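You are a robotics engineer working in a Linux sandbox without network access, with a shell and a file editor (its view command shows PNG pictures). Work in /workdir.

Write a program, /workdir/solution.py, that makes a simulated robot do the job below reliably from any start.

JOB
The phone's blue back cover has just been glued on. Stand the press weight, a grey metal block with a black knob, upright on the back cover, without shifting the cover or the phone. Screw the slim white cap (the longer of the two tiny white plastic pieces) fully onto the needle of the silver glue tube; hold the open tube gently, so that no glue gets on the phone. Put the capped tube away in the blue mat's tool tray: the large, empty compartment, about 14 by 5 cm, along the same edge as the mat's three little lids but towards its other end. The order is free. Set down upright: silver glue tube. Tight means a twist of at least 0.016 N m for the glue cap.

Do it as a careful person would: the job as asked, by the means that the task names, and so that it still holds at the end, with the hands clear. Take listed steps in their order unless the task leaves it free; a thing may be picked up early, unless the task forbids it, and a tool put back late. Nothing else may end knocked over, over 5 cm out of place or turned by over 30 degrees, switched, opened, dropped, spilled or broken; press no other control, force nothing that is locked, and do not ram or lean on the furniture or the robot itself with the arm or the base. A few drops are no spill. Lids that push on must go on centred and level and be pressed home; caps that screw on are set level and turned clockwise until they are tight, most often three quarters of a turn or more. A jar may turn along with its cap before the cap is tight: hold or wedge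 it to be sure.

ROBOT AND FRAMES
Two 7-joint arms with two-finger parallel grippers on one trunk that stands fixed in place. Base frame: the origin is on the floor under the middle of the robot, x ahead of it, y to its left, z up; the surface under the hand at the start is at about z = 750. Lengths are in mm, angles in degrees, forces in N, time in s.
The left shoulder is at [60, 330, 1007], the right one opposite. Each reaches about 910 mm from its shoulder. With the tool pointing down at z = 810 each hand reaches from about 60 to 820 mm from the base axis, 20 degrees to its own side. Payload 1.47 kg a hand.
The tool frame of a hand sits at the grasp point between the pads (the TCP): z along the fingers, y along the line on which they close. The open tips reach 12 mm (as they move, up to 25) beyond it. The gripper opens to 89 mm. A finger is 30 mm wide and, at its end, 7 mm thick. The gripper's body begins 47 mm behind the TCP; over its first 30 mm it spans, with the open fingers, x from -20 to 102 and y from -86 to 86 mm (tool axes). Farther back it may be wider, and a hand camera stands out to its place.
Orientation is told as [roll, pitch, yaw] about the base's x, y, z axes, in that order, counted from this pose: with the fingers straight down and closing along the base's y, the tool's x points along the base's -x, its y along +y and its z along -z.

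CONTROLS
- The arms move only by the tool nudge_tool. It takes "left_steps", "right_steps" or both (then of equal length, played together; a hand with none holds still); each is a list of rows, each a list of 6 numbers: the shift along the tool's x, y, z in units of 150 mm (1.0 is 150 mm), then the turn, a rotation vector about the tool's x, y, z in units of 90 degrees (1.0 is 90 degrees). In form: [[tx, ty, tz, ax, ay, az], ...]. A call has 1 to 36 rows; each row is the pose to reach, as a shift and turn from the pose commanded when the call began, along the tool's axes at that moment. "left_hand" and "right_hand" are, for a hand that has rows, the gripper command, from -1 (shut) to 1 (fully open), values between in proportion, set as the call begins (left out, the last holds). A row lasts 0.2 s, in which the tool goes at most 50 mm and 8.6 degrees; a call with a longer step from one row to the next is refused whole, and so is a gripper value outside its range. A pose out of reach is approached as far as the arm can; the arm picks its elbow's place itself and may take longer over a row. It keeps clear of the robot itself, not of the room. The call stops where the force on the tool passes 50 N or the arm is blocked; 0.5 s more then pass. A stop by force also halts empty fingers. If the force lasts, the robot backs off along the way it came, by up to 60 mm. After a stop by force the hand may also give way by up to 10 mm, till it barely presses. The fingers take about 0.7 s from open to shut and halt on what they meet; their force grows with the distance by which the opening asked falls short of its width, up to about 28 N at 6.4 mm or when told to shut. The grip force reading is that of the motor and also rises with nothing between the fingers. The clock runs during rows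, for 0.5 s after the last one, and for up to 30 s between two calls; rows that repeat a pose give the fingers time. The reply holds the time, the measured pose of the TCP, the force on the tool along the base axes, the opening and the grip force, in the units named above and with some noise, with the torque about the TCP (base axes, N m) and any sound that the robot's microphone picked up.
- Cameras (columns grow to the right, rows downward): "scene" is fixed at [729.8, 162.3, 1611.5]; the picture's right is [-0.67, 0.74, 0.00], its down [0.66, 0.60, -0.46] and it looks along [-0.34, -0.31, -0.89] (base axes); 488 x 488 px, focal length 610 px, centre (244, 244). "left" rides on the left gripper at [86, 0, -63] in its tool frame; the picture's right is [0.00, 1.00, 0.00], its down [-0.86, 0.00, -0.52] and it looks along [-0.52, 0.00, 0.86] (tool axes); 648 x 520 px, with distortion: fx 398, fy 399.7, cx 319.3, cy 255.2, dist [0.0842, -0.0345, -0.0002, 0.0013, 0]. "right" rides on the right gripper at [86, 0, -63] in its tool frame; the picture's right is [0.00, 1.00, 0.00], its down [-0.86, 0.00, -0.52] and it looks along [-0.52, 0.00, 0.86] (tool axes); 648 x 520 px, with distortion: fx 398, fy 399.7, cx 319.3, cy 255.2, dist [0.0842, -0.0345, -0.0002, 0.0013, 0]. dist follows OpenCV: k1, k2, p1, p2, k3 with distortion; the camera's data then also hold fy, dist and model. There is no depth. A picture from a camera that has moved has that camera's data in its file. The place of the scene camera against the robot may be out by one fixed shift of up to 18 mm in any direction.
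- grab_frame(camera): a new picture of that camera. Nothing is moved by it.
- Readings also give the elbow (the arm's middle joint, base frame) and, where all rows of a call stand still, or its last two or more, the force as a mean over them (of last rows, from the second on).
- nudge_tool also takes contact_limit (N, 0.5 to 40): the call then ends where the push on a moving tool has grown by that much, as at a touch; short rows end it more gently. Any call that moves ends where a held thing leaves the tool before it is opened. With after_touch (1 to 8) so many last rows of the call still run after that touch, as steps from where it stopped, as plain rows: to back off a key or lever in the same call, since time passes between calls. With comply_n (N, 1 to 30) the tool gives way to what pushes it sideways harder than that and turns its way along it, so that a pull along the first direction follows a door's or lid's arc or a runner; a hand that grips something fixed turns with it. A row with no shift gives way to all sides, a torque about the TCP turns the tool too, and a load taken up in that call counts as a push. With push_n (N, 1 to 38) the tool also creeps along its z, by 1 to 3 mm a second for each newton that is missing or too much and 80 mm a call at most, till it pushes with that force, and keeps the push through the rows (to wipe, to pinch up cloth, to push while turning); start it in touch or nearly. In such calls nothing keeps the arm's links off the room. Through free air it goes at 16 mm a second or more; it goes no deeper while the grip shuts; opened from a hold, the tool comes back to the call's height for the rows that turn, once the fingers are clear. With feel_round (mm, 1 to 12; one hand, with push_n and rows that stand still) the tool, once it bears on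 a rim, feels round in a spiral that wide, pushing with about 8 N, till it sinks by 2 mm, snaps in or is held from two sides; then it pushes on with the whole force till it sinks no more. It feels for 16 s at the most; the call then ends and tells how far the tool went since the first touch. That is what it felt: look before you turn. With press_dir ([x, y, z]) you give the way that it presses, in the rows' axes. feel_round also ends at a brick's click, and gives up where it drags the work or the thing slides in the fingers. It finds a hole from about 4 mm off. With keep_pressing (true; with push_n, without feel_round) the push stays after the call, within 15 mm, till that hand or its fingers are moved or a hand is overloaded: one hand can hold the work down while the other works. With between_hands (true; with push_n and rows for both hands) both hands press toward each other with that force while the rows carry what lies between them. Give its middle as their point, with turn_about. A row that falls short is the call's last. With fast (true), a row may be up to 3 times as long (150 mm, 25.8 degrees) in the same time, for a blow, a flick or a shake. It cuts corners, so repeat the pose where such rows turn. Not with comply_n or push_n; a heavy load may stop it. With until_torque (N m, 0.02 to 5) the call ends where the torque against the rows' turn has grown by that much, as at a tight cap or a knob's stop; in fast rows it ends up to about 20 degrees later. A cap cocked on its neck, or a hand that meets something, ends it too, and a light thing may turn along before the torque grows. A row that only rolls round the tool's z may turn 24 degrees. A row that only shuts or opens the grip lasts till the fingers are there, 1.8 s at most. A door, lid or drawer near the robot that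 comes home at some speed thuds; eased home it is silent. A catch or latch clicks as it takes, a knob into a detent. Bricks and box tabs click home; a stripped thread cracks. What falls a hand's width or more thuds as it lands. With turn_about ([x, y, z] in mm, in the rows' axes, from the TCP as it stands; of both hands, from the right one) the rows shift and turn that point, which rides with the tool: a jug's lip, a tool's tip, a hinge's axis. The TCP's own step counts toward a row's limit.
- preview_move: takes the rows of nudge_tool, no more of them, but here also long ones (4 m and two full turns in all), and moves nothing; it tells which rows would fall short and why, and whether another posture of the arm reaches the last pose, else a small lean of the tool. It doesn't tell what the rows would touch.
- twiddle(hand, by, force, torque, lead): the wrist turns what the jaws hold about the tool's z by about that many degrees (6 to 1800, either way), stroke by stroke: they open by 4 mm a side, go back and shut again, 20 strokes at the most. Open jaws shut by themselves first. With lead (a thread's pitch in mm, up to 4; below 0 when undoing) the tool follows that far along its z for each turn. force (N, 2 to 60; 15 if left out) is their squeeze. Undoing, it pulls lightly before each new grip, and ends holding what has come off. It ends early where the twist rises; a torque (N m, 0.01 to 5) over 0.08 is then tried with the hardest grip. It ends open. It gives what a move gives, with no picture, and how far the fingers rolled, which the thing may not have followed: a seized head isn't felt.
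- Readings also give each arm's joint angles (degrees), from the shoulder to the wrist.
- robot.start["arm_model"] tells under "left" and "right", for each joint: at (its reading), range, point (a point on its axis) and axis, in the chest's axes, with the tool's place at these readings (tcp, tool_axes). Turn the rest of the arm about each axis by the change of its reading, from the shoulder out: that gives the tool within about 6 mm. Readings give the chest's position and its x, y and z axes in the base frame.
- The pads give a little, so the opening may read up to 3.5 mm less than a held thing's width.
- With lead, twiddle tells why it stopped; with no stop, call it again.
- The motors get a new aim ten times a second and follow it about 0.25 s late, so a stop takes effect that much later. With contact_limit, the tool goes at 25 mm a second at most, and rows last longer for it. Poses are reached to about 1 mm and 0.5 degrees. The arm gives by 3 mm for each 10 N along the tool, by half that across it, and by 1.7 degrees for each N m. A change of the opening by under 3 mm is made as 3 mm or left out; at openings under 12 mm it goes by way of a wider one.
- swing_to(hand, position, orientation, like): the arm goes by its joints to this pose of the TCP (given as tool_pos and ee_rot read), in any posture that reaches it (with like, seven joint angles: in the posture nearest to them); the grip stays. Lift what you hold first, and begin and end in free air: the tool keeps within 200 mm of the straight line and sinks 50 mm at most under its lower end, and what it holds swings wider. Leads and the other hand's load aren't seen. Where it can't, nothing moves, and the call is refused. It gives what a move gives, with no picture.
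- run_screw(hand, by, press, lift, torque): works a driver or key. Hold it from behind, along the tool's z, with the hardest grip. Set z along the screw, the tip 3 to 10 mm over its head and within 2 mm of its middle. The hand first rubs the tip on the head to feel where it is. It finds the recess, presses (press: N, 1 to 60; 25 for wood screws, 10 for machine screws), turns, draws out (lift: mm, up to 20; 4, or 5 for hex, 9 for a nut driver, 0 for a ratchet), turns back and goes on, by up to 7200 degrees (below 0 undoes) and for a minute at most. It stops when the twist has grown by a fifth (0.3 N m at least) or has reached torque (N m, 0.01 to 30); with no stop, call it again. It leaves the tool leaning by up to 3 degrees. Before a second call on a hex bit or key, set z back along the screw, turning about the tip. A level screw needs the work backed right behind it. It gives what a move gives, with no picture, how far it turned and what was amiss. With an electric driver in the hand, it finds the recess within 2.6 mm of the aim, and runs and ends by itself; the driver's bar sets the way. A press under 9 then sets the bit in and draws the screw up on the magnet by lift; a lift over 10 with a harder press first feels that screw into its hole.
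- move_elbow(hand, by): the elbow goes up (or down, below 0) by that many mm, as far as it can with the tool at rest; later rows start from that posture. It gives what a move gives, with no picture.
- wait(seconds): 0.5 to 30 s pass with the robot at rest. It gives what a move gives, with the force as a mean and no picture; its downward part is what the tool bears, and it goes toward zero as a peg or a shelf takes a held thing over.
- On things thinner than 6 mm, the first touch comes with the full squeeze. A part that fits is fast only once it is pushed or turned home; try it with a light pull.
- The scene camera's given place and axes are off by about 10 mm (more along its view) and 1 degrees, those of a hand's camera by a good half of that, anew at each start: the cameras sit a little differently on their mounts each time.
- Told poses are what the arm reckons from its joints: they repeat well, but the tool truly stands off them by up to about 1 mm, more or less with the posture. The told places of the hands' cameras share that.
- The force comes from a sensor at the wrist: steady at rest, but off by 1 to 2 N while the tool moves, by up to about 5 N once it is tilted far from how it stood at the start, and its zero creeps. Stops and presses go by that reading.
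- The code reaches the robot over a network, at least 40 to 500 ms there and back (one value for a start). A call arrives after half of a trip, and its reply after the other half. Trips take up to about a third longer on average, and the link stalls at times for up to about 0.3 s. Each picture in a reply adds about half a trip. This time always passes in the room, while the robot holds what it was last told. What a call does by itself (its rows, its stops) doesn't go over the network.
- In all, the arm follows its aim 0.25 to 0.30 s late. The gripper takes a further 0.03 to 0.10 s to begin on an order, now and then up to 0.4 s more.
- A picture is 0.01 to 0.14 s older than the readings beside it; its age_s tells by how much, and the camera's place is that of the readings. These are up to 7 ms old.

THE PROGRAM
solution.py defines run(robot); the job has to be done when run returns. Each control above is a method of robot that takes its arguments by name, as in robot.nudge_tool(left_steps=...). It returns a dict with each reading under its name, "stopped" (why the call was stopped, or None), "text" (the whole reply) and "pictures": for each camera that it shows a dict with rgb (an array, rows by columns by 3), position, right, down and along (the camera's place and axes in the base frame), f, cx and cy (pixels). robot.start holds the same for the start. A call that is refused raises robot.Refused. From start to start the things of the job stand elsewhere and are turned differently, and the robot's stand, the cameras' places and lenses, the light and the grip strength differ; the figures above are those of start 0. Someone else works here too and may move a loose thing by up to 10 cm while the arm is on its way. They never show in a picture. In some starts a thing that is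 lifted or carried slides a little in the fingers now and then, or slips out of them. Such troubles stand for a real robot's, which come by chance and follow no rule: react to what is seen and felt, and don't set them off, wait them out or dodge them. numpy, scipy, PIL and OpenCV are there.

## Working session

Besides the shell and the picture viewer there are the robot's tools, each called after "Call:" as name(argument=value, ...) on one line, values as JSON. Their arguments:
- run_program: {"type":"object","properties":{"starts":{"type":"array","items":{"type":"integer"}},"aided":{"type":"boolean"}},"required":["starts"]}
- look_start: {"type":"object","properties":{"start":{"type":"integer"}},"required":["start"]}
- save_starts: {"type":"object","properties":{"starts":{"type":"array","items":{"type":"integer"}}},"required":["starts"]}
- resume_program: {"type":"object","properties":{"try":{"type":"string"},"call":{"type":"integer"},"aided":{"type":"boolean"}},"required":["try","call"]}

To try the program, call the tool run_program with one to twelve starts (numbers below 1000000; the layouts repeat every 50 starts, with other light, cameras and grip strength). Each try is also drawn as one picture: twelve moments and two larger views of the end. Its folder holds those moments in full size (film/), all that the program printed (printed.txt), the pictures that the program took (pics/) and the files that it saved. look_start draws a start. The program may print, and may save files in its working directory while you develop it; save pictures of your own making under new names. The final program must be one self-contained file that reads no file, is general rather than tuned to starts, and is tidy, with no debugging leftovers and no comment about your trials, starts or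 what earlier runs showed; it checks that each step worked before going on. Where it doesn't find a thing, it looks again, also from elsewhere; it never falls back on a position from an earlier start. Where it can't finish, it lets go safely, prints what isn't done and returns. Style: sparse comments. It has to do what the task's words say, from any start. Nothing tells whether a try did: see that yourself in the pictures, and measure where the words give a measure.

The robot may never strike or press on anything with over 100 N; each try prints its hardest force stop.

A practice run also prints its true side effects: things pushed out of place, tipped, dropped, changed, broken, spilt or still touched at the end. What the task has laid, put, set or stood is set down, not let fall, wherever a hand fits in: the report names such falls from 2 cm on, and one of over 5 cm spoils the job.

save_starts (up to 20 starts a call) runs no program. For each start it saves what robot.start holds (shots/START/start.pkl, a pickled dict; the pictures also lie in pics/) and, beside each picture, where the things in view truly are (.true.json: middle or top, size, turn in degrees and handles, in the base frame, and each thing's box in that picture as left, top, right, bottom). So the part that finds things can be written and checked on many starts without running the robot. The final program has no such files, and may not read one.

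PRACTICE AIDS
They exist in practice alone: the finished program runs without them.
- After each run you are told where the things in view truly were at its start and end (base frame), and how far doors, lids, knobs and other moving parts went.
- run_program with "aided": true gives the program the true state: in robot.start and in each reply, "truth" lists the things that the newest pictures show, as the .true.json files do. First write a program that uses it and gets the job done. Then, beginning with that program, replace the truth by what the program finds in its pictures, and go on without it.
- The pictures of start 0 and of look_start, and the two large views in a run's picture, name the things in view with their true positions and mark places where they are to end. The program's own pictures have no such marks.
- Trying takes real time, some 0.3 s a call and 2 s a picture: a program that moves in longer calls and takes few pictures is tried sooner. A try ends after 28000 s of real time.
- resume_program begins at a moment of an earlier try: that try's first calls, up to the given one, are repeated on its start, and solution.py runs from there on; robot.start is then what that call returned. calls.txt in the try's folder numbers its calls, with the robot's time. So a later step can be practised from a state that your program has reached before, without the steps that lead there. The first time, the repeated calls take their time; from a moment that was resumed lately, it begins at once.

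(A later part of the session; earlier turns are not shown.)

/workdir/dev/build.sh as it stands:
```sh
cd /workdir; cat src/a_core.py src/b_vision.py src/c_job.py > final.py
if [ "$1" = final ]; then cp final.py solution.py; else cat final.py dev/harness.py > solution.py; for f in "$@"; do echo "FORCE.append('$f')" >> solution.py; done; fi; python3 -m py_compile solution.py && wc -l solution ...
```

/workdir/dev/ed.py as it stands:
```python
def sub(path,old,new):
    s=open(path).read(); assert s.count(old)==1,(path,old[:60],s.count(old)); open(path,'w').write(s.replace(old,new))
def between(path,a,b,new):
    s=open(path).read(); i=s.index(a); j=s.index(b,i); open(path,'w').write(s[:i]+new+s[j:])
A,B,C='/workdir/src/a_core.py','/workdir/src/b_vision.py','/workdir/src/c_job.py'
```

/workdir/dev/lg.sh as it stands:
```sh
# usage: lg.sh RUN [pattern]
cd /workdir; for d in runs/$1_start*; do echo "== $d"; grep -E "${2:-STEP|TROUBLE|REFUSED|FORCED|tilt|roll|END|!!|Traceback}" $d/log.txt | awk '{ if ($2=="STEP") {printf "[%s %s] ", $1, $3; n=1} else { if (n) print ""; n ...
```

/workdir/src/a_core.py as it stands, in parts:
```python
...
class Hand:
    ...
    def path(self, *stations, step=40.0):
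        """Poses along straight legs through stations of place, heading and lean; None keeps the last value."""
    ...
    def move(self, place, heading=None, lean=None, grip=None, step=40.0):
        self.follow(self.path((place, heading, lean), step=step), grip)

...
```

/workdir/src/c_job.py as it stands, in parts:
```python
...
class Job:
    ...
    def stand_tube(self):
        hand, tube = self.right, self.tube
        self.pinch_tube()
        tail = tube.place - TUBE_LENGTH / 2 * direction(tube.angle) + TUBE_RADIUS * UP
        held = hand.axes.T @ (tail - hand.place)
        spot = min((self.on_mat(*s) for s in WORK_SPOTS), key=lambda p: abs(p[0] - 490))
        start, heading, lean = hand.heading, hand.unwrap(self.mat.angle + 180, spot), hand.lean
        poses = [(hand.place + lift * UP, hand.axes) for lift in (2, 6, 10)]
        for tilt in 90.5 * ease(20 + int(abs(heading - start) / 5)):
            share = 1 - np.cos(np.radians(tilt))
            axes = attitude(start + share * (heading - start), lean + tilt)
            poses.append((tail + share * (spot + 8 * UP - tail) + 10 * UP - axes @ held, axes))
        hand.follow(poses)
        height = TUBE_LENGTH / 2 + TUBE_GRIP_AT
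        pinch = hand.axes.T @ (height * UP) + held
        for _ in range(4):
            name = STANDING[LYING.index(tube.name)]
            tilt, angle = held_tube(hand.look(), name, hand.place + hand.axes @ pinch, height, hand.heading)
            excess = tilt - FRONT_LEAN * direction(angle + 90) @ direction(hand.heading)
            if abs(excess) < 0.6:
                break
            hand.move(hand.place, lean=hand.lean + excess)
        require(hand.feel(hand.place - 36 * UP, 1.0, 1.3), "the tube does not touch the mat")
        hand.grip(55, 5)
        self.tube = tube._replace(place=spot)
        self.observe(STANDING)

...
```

```bash
cd /workdir; cp -r src dev/src_ctx5; python3 - <<'E'
import sys; sys.path.insert(0,'dev')
from ed import *
sub(C,'''            if abs(excess) < 0.6:
                break
            hand.move(hand.place, lean=hand.lean + excess)
''','''            slipped = abs(excess) > 2
            hand.move(hand.place, lean=hand.lean + (excess if slipped else excess / 2))
            if not slipped:
                break
''')
E
bash dev/build.sh
```

```text
888 solution.py
```

Call:
run_program(starts=[51,55,56,58,59,60], aided=true)

```text
start 51: the program ran to its end; ended at 315 s after 186 calls; force stops 0; side effects: none; picture: runs/046_start51/film.png
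truly, at the start (base frame, mm): press weight middle [719.0, -90.0, 776.0], turned 113.0 degrees; phone back cover middle [484.0, 75.0, 762.0], turned -90.0 degrees; glue tube middle [501.0, -62.0, 766.0], turned 171.0 degrees; mat tool tray top [622.0, -87.0, 753.0], turned -90.0 degrees; holder thumb screw middle [546.0, 332.0, 772.0], turned to 0.0 degrees (shut 0.0, open 360.0); sprung holder jaw middle [592.0, 322.0, 762.0], slid to -0.0 (shut 0.0, open 24.0); holder backstop middle [546.0, 332.0, 760.0], slid to 0.0 (shut 0.0, open 20.0); holder side jaw middle [643.0, 325.0, 762.0], slid to 0.0 (shut 0.0, open 16.0); circuit board holder middle [589.0, 325.0, 760.0], turned -102.0 degrees; left mat lid middle [635.0, 208.0, 759.0], turned to -0.0 degrees (shut 0.0, open 150.0); dispensing tip middle [593.0, 201.0, 756.0], turned -144.0 degrees; stripper rod middle [678.0, 349.0, 773.0], turned to 0.0 degrees (shut 0.0, open 360.0); middle mat lid middle [635.0, 166.0, 759.0], turned to -0.0 degrees (shut 0.0, open 150.0); metal opening pick middle [585.0, 155.0, 755.0], turned -90.0 degrees; stripper switch middle [638.0, 449.0, 801.0], slid to 0.0 (shut 0.0, open 8.0); glue cap middle [483.0, 189.0, 757.0], turned -175.0 degrees
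truly, at the end (base frame, mm): press weight middle [486.0, 76.0, 788.0], turned 93.0 degrees; phone back cover middle [484.0, 75.0, 762.0], turned -90.0 degrees; glue tube middle [625.0, -87.0, 806.0], turned 88.0 degrees; mat tool tray top [623.0, -87.0, 753.0], turned -90.0 degrees; paste jar lid middle [423.0, 350.0, 769.0], turned -90.0 degrees; solder paste jar middle [423.0, 350.0, 760.0], turned -90.0 degrees; stained wipe middle [458.0, 321.0, 754.0], its own corners [[463.0, 289.0, 750.0], [457.0, 282.0, 751.0], [450.0, 289.0, 752.0], [450.0, 298.0, 753.0]], 31% lying open; holder thumb screw middle [546.0, 332.0, 772.0], turned to 0.0 degrees (shut 0.0, open 360.0); charger switch middle [506.0, -499.0, 769.0], slid to 0.0 (shut 0.0, open 10.0); battery charger middle [533.0, -447.0, 758.0], turned -90.0 degrees; holder backstop middle [546.0, 332.0, 760.0], slid to 0.0 (shut 0.0, open 20.0); screwdriver swivel cap middle [455.0, -236.0, 759.0], turned to 0.0 degrees (shut 0.0, open 360.0); precision screwdriver middle [520.0, -247.0, 757.0], turned 81.0 degrees; sprung holder jaw middle [592.0, 322.0, 762.0], slid to -0.0 (shut 0.0, open 24.0); circuit board holder middle [589.0, 325.0, 760.0], turned -102.0 degrees; holder side jaw middle [643.0, 325.0, 762.0], slid to 0.0 (shut 0.0, open 16.0)
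truly, parts that move: holder thumb screw turns from 0 (shut) to 360 (open) degrees: 0 at the start, 0 to 0 on the way, 0 at the end; sprung holder jaw slides from 0 (shut) to 24 (open) mm: -0 at the start, -0 to -0 on the way, -0 at the end; holder backstop slides from 0 (shut) to 20 (open) mm: 0 at the start, 0 to 0 on the way, 0 at the end; holder side jaw slides from 0 (shut) to 16 (open) mm: 0 at the start, 0 to 0 on the way, 0 at the end; left mat lid turns from 0 (shut) to 150 (open) degrees: -0 at the start, -0 to -0 on the way, -0 at the end; stripper rod turns from 0 (shut) to 360 (open) degrees: 0 at the start, 0 to 0 on the way, 0 at the end; middle mat lid turns from 0 (shut) to 150 (open) degrees: -0 at the start, -0 to -0 on the way, -0 at the end; stripper switch slides from 0 (shut) to 8 (open) mm: 0 at the start, 0 to 0 on the way, 0 at the end

start 55: the program ran to its end; ended at 318 s after 176 calls; force stops 0; side effects: none; picture: runs/046_start55/film.png
truly, at the start (base frame, mm): press weight middle [719.0, -141.0, 776.0], turned -109.0 degrees; phone back cover middle [484.0, -25.0, 762.0], turned -90.0 degrees; glue tube middle [501.0, -162.0, 766.0], turned 171.0 degrees; mat tool tray top [622.0, -187.0, 753.0], turned -90.0 degrees; glue cap middle [483.0, 89.0, 757.0], turned -175.0 degrees; opened phone middle [484.0, -25.0, 757.0], turned -83.0 degrees; sensor ribbon middle [462.0, -68.0, 762.0]; metal opening pick middle [585.0, 55.0, 755.0], turned -90.0 degrees; dispensing tip middle [593.0, 101.0, 756.0], turned -144.0 degrees; stained wipe middle [458.0, 221.0, 754.0], its own corners [[463.0, 189.0, 750.0], [457.0, 182.0, 751.0], [450.0, 189.0, 752.0], [450.0, 198.0, 753.0]], 31% lying open; screwdriver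 swivel cap middle [455.0, -336.0, 759.0], turned to 0.0 degrees (shut 0.0, open 360.0); paste jar lid middle [423.0, 250.0, 769.0], turned -90.0 degrees; holder thumb screw middle [546.0, 232.0, 772.0], turned to 0.0 degrees (shut 0.0, open 360.0); silicone repair mat middle [510.0, -81.0, 754.0], turned -90.0 degrees; middle mat lid middle [635.0, 66.0, 759.0], turned to -0.0 degrees (shut 0.0, open 150.0); left mat lid middle [635.0, 108.0, 759.0], turned to -0.0 degrees (shut 0.0, open 150.0)
truly, at the end (base frame, mm): press weight middle [484.0, -23.0, 788.0], turned -93.0 degrees; phone back cover middle [484.0, -25.0, 762.0], turned -90.0 degrees; glue tube middle [623.0, -186.0, 806.0], turned 90.0 degrees; mat tool tray top [623.0, -187.0, 753.0], turned -90.0 degrees; screwdriver swivel cap middle [455.0, -336.0, 759.0], turned to 0.0 degrees (shut 0.0, open 360.0); paste jar lid middle [423.0, 250.0, 769.0], turned -90.0 degrees; precision screwdriver middle [520.0, -347.0, 757.0], turned 81.0 degrees; solder paste jar middle [423.0, 250.0, 760.0], turned -90.0 degrees; stained wipe middle [458.0, 221.0, 754.0], its own corners [[463.0, 189.0, 750.0], [457.0, 182.0, 751.0], [450.0, 189.0, 752.0], [450.0, 198.0, 753.0]], 31% lying open; battery charger middle [533.0, -547.0, 758.0], turned -90.0 degrees; blue wire middle [361.0, 509.0, 706.0]; glue cap middle [623.0, -186.0, 850.0], turned 179.0 degrees; orange wire middle [348.0, 501.0, 695.0]; charger switch middle [506.0, -599.0, 769.0], slid to 0.0 (shut 0.0, open 10.0); glue stripper motor middle [651.0, 316.0, 774.0], turned 22.0 degrees; sprung holder jaw middle [592.0, 222.0, 762.0], slid to -0.0 (shut 0.0, open 24.0)
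truly, parts that move: screwdriver swivel cap turns from 0 (shut) to 360 (open) degrees: 0 at the start, 0 to 0 on the way, 0 at the end; holder thumb screw turns from 0 (shut) to 360 (open) degrees: 0 at the start, 0 to 0 on the way, 0 at the end; middle mat lid turns from 0 (shut) to 150 (open) degrees: -0 at the start, -0 to -0 on the way, -0 at the end; left mat lid turns from 0 (shut) to 150 (open) degrees: -0 at the start, -0 to -0 on the way, -0 at the end; stripper switch slides from 0 (shut) to 8 (open) mm: 0 at the start, 0 to 0 on the way, 0 at the end; holder backstop slides from 0 (shut) to 20 (open) mm: 0 at the start, 0 to 0 on the way, 0 at the end; sprung holder jaw slides from 0 (shut) to 24 (open) mm: -0 at the start, -0 to -0 on the way, -0 at the end; right mat lid turns from 0 (shut) to 150 (open) degrees: -0 at the start, -0 to -0 on the way, -0 at the end

start 56: the program ran to its end; ended at 299 s after 195 calls; force stops 0; side effects: none; picture: runs/046_start56/film.png
truly, at the start (base frame, mm): press weight middle [767.0, -26.0, 776.0], turned 105.0 degrees; phone back cover middle [534.0, 75.0, 762.0], turned -90.0 degrees; glue tube middle [551.0, -62.0, 766.0], turned 171.0 degrees; mat tool tray top [672.0, -87.0, 753.0], turned -90.0 degrees; holder thumb screw middle [596.0, 332.0, 772.0], turned to 0.0 degrees (shut 0.0, open 360.0); holder backstop middle [596.0, 332.0, 760.0], slid to 0.0 (shut 0.0, open 20.0); sprung holder jaw middle [642.0, 322.0, 762.0], slid to -0.0 (shut 0.0, open 24.0); paste jar lid middle [473.0, 350.0, 769.0], turned -90.0 degrees; circuit board holder middle [639.0, 325.0, 760.0], turned -102.0 degrees; stripper switch middle [688.0, 449.0, 801.0], slid to 0.0 (shut 0.0, open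 8.0); stained wipe middle [508.0, 321.0, 754.0], its own corners [[513.0, 289.0, 750.0], [507.0, 282.0, 751.0], [500.0, 289.0, 752.0], [500.0, 298.0, 753.0]], 31% lying open; holder side jaw middle [693.0, 325.0, 762.0], slid to 0.0 (shut 0.0, open 16.0); stripper rod middle [728.0, 349.0, 773.0], turned to 0.0 degrees (shut 0.0, open 360.0); glue stripper motor middle [701.0, 416.0, 774.0], turned 22.0 degrees; glue cap middle [533.0, 189.0, 757.0], turned -175.0 degrees; dispensing tip middle [643.0, 201.0, 756.0], turned -144.0 degrees
truly, at the end (base frame, mm): press weight middle [534.0, 76.0, 788.0], turned 96.0 degrees; phone back cover middle [534.0, 75.0, 762.0], turned -90.0 degrees; glue tube middle [666.0, -86.0, 806.0], turned 92.0 degrees; mat tool tray top [673.0, -87.0, 753.0], turned -90.0 degrees; paste jar lid middle [473.0, 350.0, 769.0], turned -90.0 degrees; solder paste jar middle [473.0, 350.0, 760.0], turned -90.0 degrees; stained wipe middle [508.0, 321.0, 754.0], its own corners [[513.0, 289.0, 750.0], [507.0, 282.0, 751.0], [500.0, 289.0, 752.0], [500.0, 298.0, 753.0]], 31% lying open; screwdriver swivel cap middle [505.0, -236.0, 759.0], turned to 0.0 degrees (shut 0.0, open 360.0); charger switch middle [556.0, -499.0, 769.0], slid to 0.0 (shut 0.0, open 10.0); battery charger middle [583.0, -447.0, 758.0], turned -90.0 degrees; precision screwdriver middle [570.0, -247.0, 757.0], turned 81.0 degrees; circuit board holder middle [639.0, 325.0, 760.0], turned -102.0 degrees; dispensing tip middle [643.0, 201.0, 756.0], turned -144.0 degrees; spare battery middle [700.0, -445.0, 752.0], turned -87.0 degrees; metal opening pick middle [636.0, 155.0, 755.0], turned -90.0 degrees; left mat lid middle [685.0, 208.0, 759.0], turned to -0.0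 degrees (shut 0.0, open 150.0)
truly, parts that move: holder thumb screw turns from 0 (shut) to 360 (open) degrees: 0 at the start, 0 to 0 on the way, 0 at the end; holder backstop slides from 0 (shut) to 20 (open) mm: 0 at the start, 0 to 0 on the way, 0 at the end; sprung holder jaw slides from 0 (shut) to 24 (open) mm: -0 at the start, -0 to -0 on the way, -0 at the end; stripper switch slides from 0 (shut) to 8 (open) mm: 0 at the start, 0 to 0 on the way, 0 at the end; holder side jaw slides from 0 (shut) to 16 (open) mm: 0 at the start, 0 to 0 on the way, 0 at the end; stripper rod turns from 0 (shut) to 360 (open) degrees: 0 at the start, 0 to 0 on the way, 0 at the end; screwdriver swivel cap turns from 0 (shut) to 360 (open) degrees: 0 at the start, 0 to 0 on the way, 0 at the end; charger switch slides from 0 (shut) to 10 (open) mm: 0 at the start, 0 to 0 on the way, 0 at the end
stand_tube: the right hand lost what it held

start 58: the program ran to its end; ended at 296 s after 176 calls; force stops 0; side effects: none; picture: runs/046_start58/film.png
truly, at the start (base frame, mm): press weight middle [718.0, -151.0, 776.0], turned -103.0 degrees; phone back cover middle [484.0, -25.0, 762.0], turned -90.0 degrees; glue tube middle [501.0, -162.0, 766.0], turned 171.0 degrees; mat tool tray top [622.0, -187.0, 753.0], turned -90.0 degrees; screwdriver swivel cap middle [455.0, -336.0, 759.0], turned to 0.0 degrees (shut 0.0, open 360.0); precision screwdriver middle [520.0, -347.0, 757.0], turned 81.0 degrees; paste jar lid middle [423.0, 250.0, 769.0], turned -90.0 degrees; glue cap middle [483.0, 89.0, 757.0], turned -175.0 degrees; stained wipe middle [458.0, 221.0, 754.0], its own corners [[463.0, 189.0, 750.0], [457.0, 182.0, 751.0], [450.0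, 189.0, 752.0], [450.0, 198.0, 753.0]], 31% lying open; solder paste jar middle [423.0, 250.0, 760.0], turned -90.0 degrees; holder thumb screw middle [546.0, 232.0, 772.0], turned to 0.0 degrees (shut 0.0, open 360.0); holder backstop middle [546.0, 232.0, 760.0], slid to 0.0 (shut 0.0, open 20.0); dispensing tip middle [593.0, 101.0, 756.0], turned -144.0 degrees; sprung holder jaw middle [592.0, 222.0, 762.0], slid to -0.0 (shut 0.0, open 24.0); metal opening pick middle [585.0, 55.0, 755.0], turned -90.0 degrees; opened phone middle [484.0, -25.0, 757.0], turned -83.0 degrees
truly, at the end (base frame, mm): press weight middle [483.0, -23.0, 788.0], turned -81.0 degrees; phone back cover middle [484.0, -25.0, 762.0], turned -90.0 degrees; glue tube middle [620.0, -188.0, 806.0], turned 89.0 degrees; mat tool tray top [623.0, -187.0, 753.0], turned -90.0 degrees; screwdriver swivel cap middle [455.0, -336.0, 759.0], turned to 0.0 degrees (shut 0.0, open 360.0); temperature dial middle [427.0, 534.0, 801.0], turned to 0.0 degrees (shut 0.0, open 240.0); paste jar lid middle [423.0, 250.0, 769.0], turned -90.0 degrees; precision screwdriver middle [520.0, -347.0, 757.0], turned 81.0 degrees; solder paste jar middle [423.0, 250.0, 760.0], turned -90.0 degrees; stained wipe middle [458.0, 221.0, 754.0], its own corners [[463.0, 189.0, 750.0], [457.0, 182.0, 751.0], [450.0, 189.0, 752.0], [450.0, 198.0, 753.0]], 31% lying open; battery charger middle [533.0, -547.0, 758.0], turned -90.0 degrees; glue cap middle [620.0, -188.0, 850.0], turned 179.0 degrees; charger switch middle [506.0, -599.0, 769.0], slid to 0.0 (shut 0.0, open 10.0); heating plate middle [520.0, 600.0, 775.0], turned -90.0 degrees; sprung holder jaw middle [592.0, 222.0, 762.0], slid to -0.0 (shut 0.0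, open 24.0); glue stripper motor middle [651.0, 316.0, 774.0], turned 22.0 degrees
truly, parts that move: screwdriver swivel cap turns from 0 (shut) to 360 (open) degrees: 0 at the start, 0 to 0 on the way, 0 at the end; holder thumb screw turns from 0 (shut) to 360 (open) degrees: 0 at the start, 0 to 0 on the way, 0 at the end; holder backstop slides from 0 (shut) to 20 (open) mm: 0 at the start, 0 to 0 on the way, 0 at the end; sprung holder jaw slides from 0 (shut) to 24 (open) mm: -0 at the start, -0 to -0 on the way, -0 at the end; temperature dial turns from 0 (shut) to 240 (open) degrees: 0 at the start, 0 to 0 on the way, 0 at the end; right mat lid turns from 0 (shut) to 150 (open) degrees: -0 at the start, -0 to -0 on the way, -0 at the end; middle mat lid turns from 0 (shut) to 150 (open) degrees: -0 at the start, -0 to -0 on the way, -0 at the end; left mat lid turns from 0 (shut) to 150 (open) degrees: -0 at the start, -0 to -0 on the way, -0 at the end

start 59: the program ran to its end; ended at 277 s after 175 calls; force stops 0; side effects: none; picture: runs/046_start59/film.png
truly, at the start (base frame, mm): press weight middle [663.0, -85.0, 776.0], turned -67.0 degrees; phone back cover middle [434.0, -25.0, 762.0], turned -90.0 degrees; glue tube middle [451.0, -162.0, 766.0], turned 171.0 degrees; mat tool tray top [572.0, -187.0, 753.0], turned -90.0 degrees; glue cap middle [433.0, 89.0, 757.0], turned -175.0 degrees; metal opening pick middle [535.0, 55.0, 755.0], turned -90.0 degrees; dispensing tip middle [543.0, 101.0, 756.0], turned -144.0 degrees; opened phone middle [434.0, -25.0, 757.0], turned -83.0 degrees; middle mat lid middle [585.0, 66.0, 759.0], turned to -0.0 degrees (shut 0.0, open 150.0); left mat lid middle [585.0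, 108.0, 759.0], turned to -0.0 degrees (shut 0.0, open 150.0); right mat lid middle [585.0, 24.0, 759.0], turned to -0.0 degrees (shut 0.0, open 150.0); sensor ribbon middle [412.0, -68.0, 762.0]; holder thumb screw middle [496.0, 232.0, 772.0], turned to 0.0 degrees (shut 0.0, open 360.0); silicone repair mat middle [460.0, -81.0, 754.0], turned -90.0 degrees; holder backstop middle [496.0, 232.0, 760.0], slid to 0.0 (shut 0.0, open 20.0); stained wipe middle [408.0, 221.0, 754.0], its own corners [[413.0, 189.0, 750.0], [407.0, 182.0, 751.0], [400.0, 189.0, 752.0], [400.0, 198.0, 753.0]], 31% lying open
truly, at the end (base frame, mm): press weight middle [433.0, -24.0, 788.0], turned -90.0 degrees; phone back cover middle [434.0, -25.0, 762.0], turned -90.0 degrees; glue tube middle [571.0, -186.0, 806.0], turned 90.0 degrees; mat tool tray top [573.0, -187.0, 753.0], turned -90.0 degrees; screwdriver swivel cap middle [405.0, -336.0, 759.0], turned to 0.0 degrees (shut 0.0, open 360.0); precision screwdriver middle [470.0, -347.0, 757.0], turned 81.0 degrees; temperature dial middle [377.0, 534.0, 801.0], turned to 0.0 degrees (shut 0.0, open 240.0); paste jar lid middle [373.0, 250.0, 769.0], turned -90.0 degrees; solder paste jar middle [373.0, 250.0, 760.0], turned -90.0 degrees; stained wipe middle [408.0, 221.0, 754.0], its own corners [[413.0, 189.0, 750.0], [407.0, 182.0, 751.0], [400.0, 189.0, 752.0], [400.0, 198.0, 753.0]], 31% lying open; glue cap middle [571.0, -186.0, 850.0], turned 179.0 degrees; purple wire middle [306.0, 371.0, 713.0]; battery charger middle [483.0, -547.0, 758.0], turned -90.0 degrees; glue stripper motor middle [601.0, 316.0, 774.0], turned 22.0 degrees; heating plate middle [470.0, 600.0, 775.0], turned -90.0 degrees; charger switch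 middle [456.0, -599.0, 769.0], slid to 0.0 (shut 0.0, open 10.0)
truly, parts that move: middle mat lid turns from 0 (shut) to 150 (open) degrees: -0 at the start, -0 to -0 on the way, -0 at the end; left mat lid turns from 0 (shut) to 150 (open) degrees: -0 at the start, -0 to -0 on the way, -0 at the end; right mat lid turns from 0 (shut) to 150 (open) degrees: -0 at the start, -0 to -0 on the way, -0 at the end; holder thumb screw turns from 0 (shut) to 360 (open) degrees: 0 at the start, 0 to 0 on the way, 0 at the end; holder backstop slides from 0 (shut) to 20 (open) mm: 0 at the start, 0 to 0 on the way, 0 at the end; temperature dial turns from 0 (shut) to 240 (open) degrees: 0 at the start, 0 to 0 on the way, 0 at the end; stripper switch slides from 0 (shut) to 8 (open) mm: 0 at the start, 0 to 0 on the way, 0 at the end; sprung holder jaw slides from 0 (shut) to 24 (open) mm: -0 at the start, -0 to -0 on the way, -0 at the end

start 60: the program ran to its end; ended at 358 s after 194 calls; force stops 0; side effects: none; picture: runs/046_start60/film.png
truly, at the start (base frame, mm): press weight middle [755.0, -44.0, 776.0], turned 102.0 degrees; phone back cover middle [534.0, 75.0, 762.0], turned -90.0 degrees; glue tube middle [551.0, -62.0, 766.0], turned 171.0 degrees; mat tool tray top [672.0, -87.0, 753.0], turned -90.0 degrees; paste jar lid middle [473.0, 350.0, 769.0], turned -90.0 degrees; glue cap middle [533.0, 189.0, 757.0], turned -175.0 degrees; stained wipe middle [508.0, 321.0, 754.0], its own corners [[513.0, 289.0, 750.0], [507.0, 282.0, 751.0], [500.0, 289.0, 752.0], [500.0, 298.0, 753.0]], 31% lying open; solder paste jar middle [473.0, 350.0, 760.0], turned -90.0 degrees; holder thumb screw middle [596.0, 332.0, 772.0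], turned to 0.0 degrees (shut 0.0, open 360.0); holder backstop middle [596.0, 332.0, 760.0], slid to 0.0 (shut 0.0, open 20.0); sprung holder jaw middle [642.0, 322.0, 762.0], slid to -0.0 (shut 0.0, open 24.0); dispensing tip middle [643.0, 201.0, 756.0], turned -144.0 degrees; opened phone middle [534.0, 75.0, 757.0], turned -83.0 degrees; metal opening pick middle [635.0, 155.0, 755.0], turned -90.0 degrees; circuit board holder middle [639.0, 325.0, 760.0], turned -102.0 degrees; screwdriver swivel cap middle [505.0, -236.0, 759.0], turned to 0.0 degrees (shut 0.0, open 360.0)
truly, at the end (base frame, mm): press weight middle [532.0, 75.0, 788.0], turned 100.0 degrees; phone back cover middle [534.0, 75.0, 762.0], turned -90.0 degrees; glue tube middle [672.0, -85.0, 806.0], turned -89.0 degrees; mat tool tray top [673.0, -87.0, 753.0], turned -90.0 degrees; paste jar lid middle [473.0, 350.0, 769.0], turned -90.0 degrees; solder paste jar middle [473.0, 350.0, 760.0], turned -90.0 degrees; stained wipe middle [508.0, 321.0, 754.0], its own corners [[513.0, 289.0, 750.0], [507.0, 282.0, 751.0], [500.0, 289.0, 752.0], [500.0, 298.0, 753.0]], 31% lying open; screwdriver swivel cap middle [505.0, -236.0, 759.0], turned to 0.0 degrees (shut 0.0, open 360.0); charger switch middle [556.0, -499.0, 769.0], slid to 0.0 (shut 0.0, open 10.0); holder thumb screw middle [596.0, 332.0, 772.0], turned to 0.0 degrees (shut 0.0, open 360.0); battery charger middle [583.0, -447.0, 758.0], turned -90.0 degrees; precision screwdriver middle [570.0, -247.0, 757.0], turned 81.0 degrees; circuit board holder middle [639.0, 325.0, 760.0], turned -102.0 degrees; dispensing tip middle [643.0, 201.0, 756.0], turned -144.0 degrees; spare battery middle [700.0, -445.0, 752.0], turned -87.0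 degrees; metal opening pick middle [635.0, 155.0, 755.0], turned -90.0 degrees
truly, parts that move: holder thumb screw turns from 0 (shut) to 360 (open) degrees: 0 at the start, 0 to 0 on the way, 0 at the end; holder backstop slides from 0 (shut) to 20 (open) mm: 0 at the start, 0 to 0 on the way, 0 at the end; sprung holder jaw slides from 0 (shut) to 24 (open) mm: -0 at the start, -0 to -0 on the way, -0 at the end; screwdriver swivel cap turns from 0 (shut) to 360 (open) degrees: 0 at the start, 0 to 0 on the way, 0 at the end; right mat lid turns from 0 (shut) to 150 (open) degrees: -0 at the start, -0 to -0 on the way, -0 at the end; middle mat lid turns from 0 (shut) to 150 (open) degrees: -0 at the start, -0 to -0 on the way, -0 at the end; left mat lid turns from 0 (shut) to 150 (open) degrees: -0 at the start, -0 to -0 on the way, -0 at the end; charger switch slides from 0 (shut) to 10 (open) mm: 0 at the start, 0 to 0 on the way, 0 at the end
stand_tube: the right hand lost what it held
```

```bash
cd /workdir; bash dev/lg.sh 046 "STEP|TROUBLE|REFUSED|FORCED|tilt|END|!!|Traceback|roll.*True"
```

```text
== runs/046_start51
[0 survey] [32 find_tube] [41 stand_tube] 
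62   tilt [ -0.6 180.4] [494, -127, 824] y-180 t1
[77 cap_tube] [135 tighten] 
214   roll 225 True r [ 499.7 -126.1  871.7] h-8 l0 w8.1 g28.4 F[-0.1  0.2  0.2] Tz0.00 turned 360
[220 place_weight] [266 stow] [299 check] 
315 END [486, 76, 788] y93 t1 [484, 75, 762] y-90 t1 [625, -87, 806] y88 t0 [625, -87, 850] y178 t0
== runs/046_start55
[0 survey] [30 find_tube] [39 stand_tube] 
58   tilt [ -4.2 180. ] [489, -226, 820] y-180 t3
62   tilt [ -0.6 180. ] [489, -227, 819] y-180 t0
[77 cap_tube] [138 tighten] 
215   roll 225 True r [ 492.7 -226.9  871.7] h-27 l0 w8.5 g27.3 F[0.1 0.4 0.6] Tz-0.01 turned 360
[222 place_weight] [266 stow] [300 check] 
318 END [484, -23, 788] y-93 t1 [484, -25, 762] y-90 t1 [623, -186, 806] y90 t0 [623, -186, 850] y179 t0
== runs/046_start56
[0 survey] [27 find_tube] [35 stand_tube] 
50   TROUBLE the right hand lost what it held
[53 find_tube] [61 stand_tube] 
77   tilt [ -0.6 180. ] [509, -127, 824] y-180 t1
[91 cap_tube] [143 tighten] 
213   roll 225 True r [ 509.5 -127.6  873. ] h-22 l-0 w8.1 g27.7 F[0.  0.9 0.6] Tz0.01 turned 360
[219 place_weight] [259 stow] [285 check] 
299 END [534, 76, 788] y96 t1 [534, 75, 762] y-90 t1 [666, -86, 806] y92 t0 [666, -86, 850] y-178 t0
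== runs/046_start58
[0 survey] [29 find_tube] [37 stand_tube] 
55   tilt [ -1.  180.2] [488, -226, 823] y-180 t1
[70 cap_tube] [127 tighten] 
199   roll 225 True r [ 491.5 -227.2  873.1] h-12 l0 w8.3 g27.7 F[-0.3 -0.1  0.7] Tz-0.01 turned 360
[204 place_weight] [249 stow] [280 check] 
296 END [483, -23, 788] y-81 t1 [484, -25, 762] y-90 t1 [620, -188, 806] y89 t0 [620, -188, 850] y179 t0
== runs/046_start59
[0 survey] [29 find_tube] [36 stand_tube] 
53   tilt [  0.6 179.8] [494, -228, 825] y180 t0
[68 cap_tube] [125 tighten] 
189   roll 225 True r [ 499.5 -229.2  872.3] h-10 l0 w8.4 g28.2 F[-0.4  0.5  0.8] Tz0.00 turned 360
191   roll 47 True r [ 500.3 -227.7  872.4] h-29 l0 w8.4 g27.9 F[0.  0.2 0.5] Tz0.01 turned 538
[196 place_weight] [236 stow] [262 check] 
277 END [433, -24, 788] y-90 t1 [434, -25, 762] y-90 t1 [571, -186, 806] y90 t0 [571, -186, 850] y179 t0
== runs/046_start60
[0 survey] [29 find_tube] [38 stand_tube] 
56   TROUBLE the right hand lost what it held
[60 find_tube] [70 stand_tube] 
99   tilt [-12.6   1.7] [510, -120, 822] y2 t12
102   tilt [0.6 1.5] [510, -125, 817] y2 t1
[120 cap_tube] [180 tighten] 
259   roll 225 True r [ 513.4 -123.   871.8] h-18 l0 w8.0 g28.1 F[-0.2 -0.3  1.4] Tz-0.02 turned 360
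[265 place_weight] [313 stow] [342 check] 
358 END [532, 75, 788] y100 t1 [534, 75, 762] y-90 t1 [672, -85, 806] y-89 t0 [672, -85, 850] y179 t0
```

```bash
cd /workdir; sed -n '/STEP stand_tube/,/STEP cap_tube/p' runs/046_start56/log.txt | cut -c1-150 | head -40; sed -n '/STEP stow/,$p' runs/046_start56/log.txt | cut -c1-150; grep "mat r" runs/046_*/log.txt | cut -c1-120
```

```text
35 STEP stand_tube
41   travel r [553. -44. 822.] h81 l-12 [ 34.  34.  -1.  92.  -9.  62. -43.]
41      fit v3 lying open tube r16 [550.8 -65.2 753. ] a81 sc 0.84 err [-0.2 -3.2] | [551, -62, 766] y171 t90
44   feel False r [552.4 -42.6 780.9] h81 l-12 w46.0 g0.1 F[ 0.2  0.  -0.1] Tz0.00
44      fit v4 lying open tube r18 [550.4 -64.6 753. ] a81 sc 0.83 err [-0.6 -2.6] | [551, -62, 766] y171 t90
46   grip 29.3 r [552.5 -42.6 781.3] h81 l-12 w31.6 g5.9 F[0.8 0.1 0.8] Tz-0.03
50   TROUBLE the right hand lost what it held
51   grip 47.2 r [ 521.5 -106.4  845.3] h86 l54 w47.2 g0.0 F[ 0.7 -0.2 -0.7] Tz0.12
53 STEP find_tube
57   travel r [ 566.  -71. 1086.] h27 l21 [ 15.   2.  12. 102.  -0.  56.   0.]
57      fit v5 lying open tube r280 [526.4 -53.8 753. ] a88 sc 0.78 err [-2.6 -0.8] | [529, -53, 766] y178 t90
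57      fit v5 lying capped tube r280 [531.8 136.2 753. ] a90 sc 0.68 err [  2.8 189.2] | [529, -53, 766] y178 t90
57      fit v5 standing open tube r280 [542.7 -47.8 753. ] a281 sc 0.45 err [13.7  5.2] | [529, -53, 766] y178 t90
57      fit v5 standing capped tube r280 [542.1 -39.6 753. ] a289 sc 0.56 err [13.1 13.5] | [529, -53, 766] y178 t90
61   travel r [522. -56. 939.] h31 l20 [ 17.   2.  14. 126.  -1.  31.   0.]
61      fit v6 lying open tube r110 [527.8 -54.2 753. ] a88 sc 0.83 err [-1.2 -1.2] | [529, -53, 766] y178 t90
61      fit v6 lying capped tube r110 [527.8 -53.  753. ] a89 sc 0.61 err [-1.2  0. ] | [529, -53, 766] y178 t90
61      fit v6 standing open tube r110 [539.9 -44.3 753. ] a280 sc 0.46 err [10.9  8.7] | [529, -53, 766] y178 t90
61      fit v6 standing capped tube r110 [540.2 -36.6 753. ] a295 sc 0.53 err [11.2 16.5] | [529, -53, 766] y178 t90
61 STEP stand_tube
67   travel r [529. -34. 821.] h88 l-12 [ 40.  31.  -5.  99.  -8.  58. -48.]
67      fit v7 lying open tube r16 [528.8 -56.2 753. ] a88 sc 0.85 err [-0.2 -3.2] | [529, -53, 766] y178 t90
70   feel False r [528.4 -34.2 781.2] h88 l-12 w45.6 g0.1 F[0.2 0.1 0.1] Tz-0.01
70      fit v8 lying open tube r18 [528.8 -55.8 753. ] a88 sc 0.83 err [-0.2 -2.8] | [529, -53, 766] y178 t90
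72   grip 29.3 r [528.6 -34.3 781.5] h88 l-12 w32.0 g5.1 F[0.5 0.2 0.4] Tz-0.01
77   tilt [ -0.6 180. ] [509, -127, 824] y-180 t1
84   feel True r [ 508.7 -141.7  825.1] h90 l79 w32.0 g4.5 F[ 0.4  0.4 -0.2] Tz0.07
86   grip 55.0 r [ 508.7 -141.7  825.1] h90 l79 w55.2 g0.1 F[ 0.2  0.1 -0.5] Tz0.07
91   travel r [ 522. -220.  839.] h98 l75 [ -24.   37.   11.  110.   59.   84. -147.]
91      fit v10 standing open tube r25 [ 508.4 -127.   753. ] a181 sc 0.83 err [-0.6 -1. ] | [509, -126, 806] y-180 t0
91      fit v10 standing capped tube r25 [ 508.4 -126.6  753. ] a182 sc 0.49 err [-0.6 -0.5] | [509, -126, 806] y-180 t0
91 STEP cap_tube
259 STEP stow
263   travel r [ 507. -129.  920.] h89 l-0 [ 11.   7.  14. 117.  -2.  57. -63.]
265      fit v32 standing capped tube r15 [ 510.5 -124.9  753. ] a160 sc 0.76 err [-0.5 -0.9] | [511, -124, 806] y159 t0
265      fit v33 standing capped tube r15 [ 510.6 -124.6  753. ] a156 sc 0.77 err [-0.4 -0.6] | [511, -124, 806] y159 t0
268   feel False r [ 509.8 -125.9  871.9] h179 l0 w24.4 g0.1 F[ 0.   0.4 -0.2] Tz-0.01
272   grip 0.0 r [ 509.6 -125.   872.2] h179 l0 w8.8 g28.2 F[-0.2  0.4 -0.7] Tz0.01
281   feel True r [670.7 -87.1 884.2] h109 l0 w8.8 g27.6 F[0.1 0.5 0.3] Tz-0.01
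284   grip 13.0 r [670.6 -87.  884.2] h109 l0 w12.3 g0.0 F[0.2 0.4 0. ] Tz-0.01
285   grip 26.0 r [670.7 -87.  884.2] h109 l0 w25.6 g0.2 F[ 0.3  0.6 -0.1] Tz-0.01
285 STEP check
290   travel r [516.  60. 967.] h41 l26 [  4.  12.  37. 115. -13.  30.   9.]
290      fit v34 cover r110 [533.2  74.  763. ] a96 sc 0.86 err [-0.8 -1. ] | [534, 75, 762] y-90 t1
290      fit v34 weight r30 [532.4  74.8 763. ] a96 sc 0.85 err [-1.6 -1.2] | [534, 76, 788] y96 t1
294   travel r [ 640. -100.  937.] h22 l28 [ 52.  18. -31. 114.  20.  24. -14.]
294      fit v35 lying open tube r60 [ 723.  -152.6  753. ] a97 sc 0.26 err [ 57.  -66.6] | [666, -86, 806] y92 t0
294      fit v35 lying capped tube r60 [ 719.8 -133.8  753. ] a101 sc 0.40 err [ 53.8 -47.8] | [666, -86, 806] y92 t0
294      fit v35 standing open tube r60 [665.4 -86.5 753. ] a91 sc 0.58 err [-0.6 -0.5] | [666, -86, 806] y92 t0
294      fit v35 standing capped tube r60 [665.9 -87.2 753. ] a92 sc 0.81 err [-0.1 -1.2] | [666, -86, 806] y92 t0
299   travel r [ 400. -380. 1000.] h90 l0 [ -7. -26.  -1. 136.  -0.  70. -98.]
299 END [534, 76, 788] y96 t1 [534, 75, 762] y-90 t1 [666, -86, 806] y92 t0 [666, -86, 850] y-178 t0
runs/046_start51/log.txt:8      fit v- mat r400 [509.6  36.  753. ] a90 sc 0.83 
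runs/046_start51/log.txt:32      fit v0 mat r200 [513.6  20.  753. ] a90 sc 0.85 
runs/046_start55/log.txt:7      fit v- mat r400 [497.6 -52.  753. ] a90 sc 0.82 
runs/046_start55/log.txt:30      fit v0 mat r200 [509.6 -80.  753. ] a90 sc 0.86 
runs/046_start56/log.txt:7      fit v- mat r400 [570.4  24.  753. ] a90 sc 0.78 
runs/046_start56/log.txt:27      fit v0 mat r200 [558.4  19.2 753. ] a90 sc 0.81 
runs/046_start58/log.txt:6      fit v- mat r400 [506.4 -84.8 753. ] a90 sc 0.85 
runs/046_start58/log.txt:29      fit v0 mat r200 [508.  -80.8 753. ] a90 sc 0.85 
runs/046_start59/log.txt:7      fit v- mat r400 [460. -76. 753.] a89 sc 0.87 
runs/046_start59/log.txt:29      fit v0 mat r200 [458.4 -82.4 753. ] a90 sc 0.83 
runs/046_start60/log.txt:8      fit v- mat r400 [574.4  24.  753. ] a91 sc 0.78 
runs/046_start60/log.txt:29      fit v0 mat r200 [560.8  20.  753. ] a90 sc 0.84 
```

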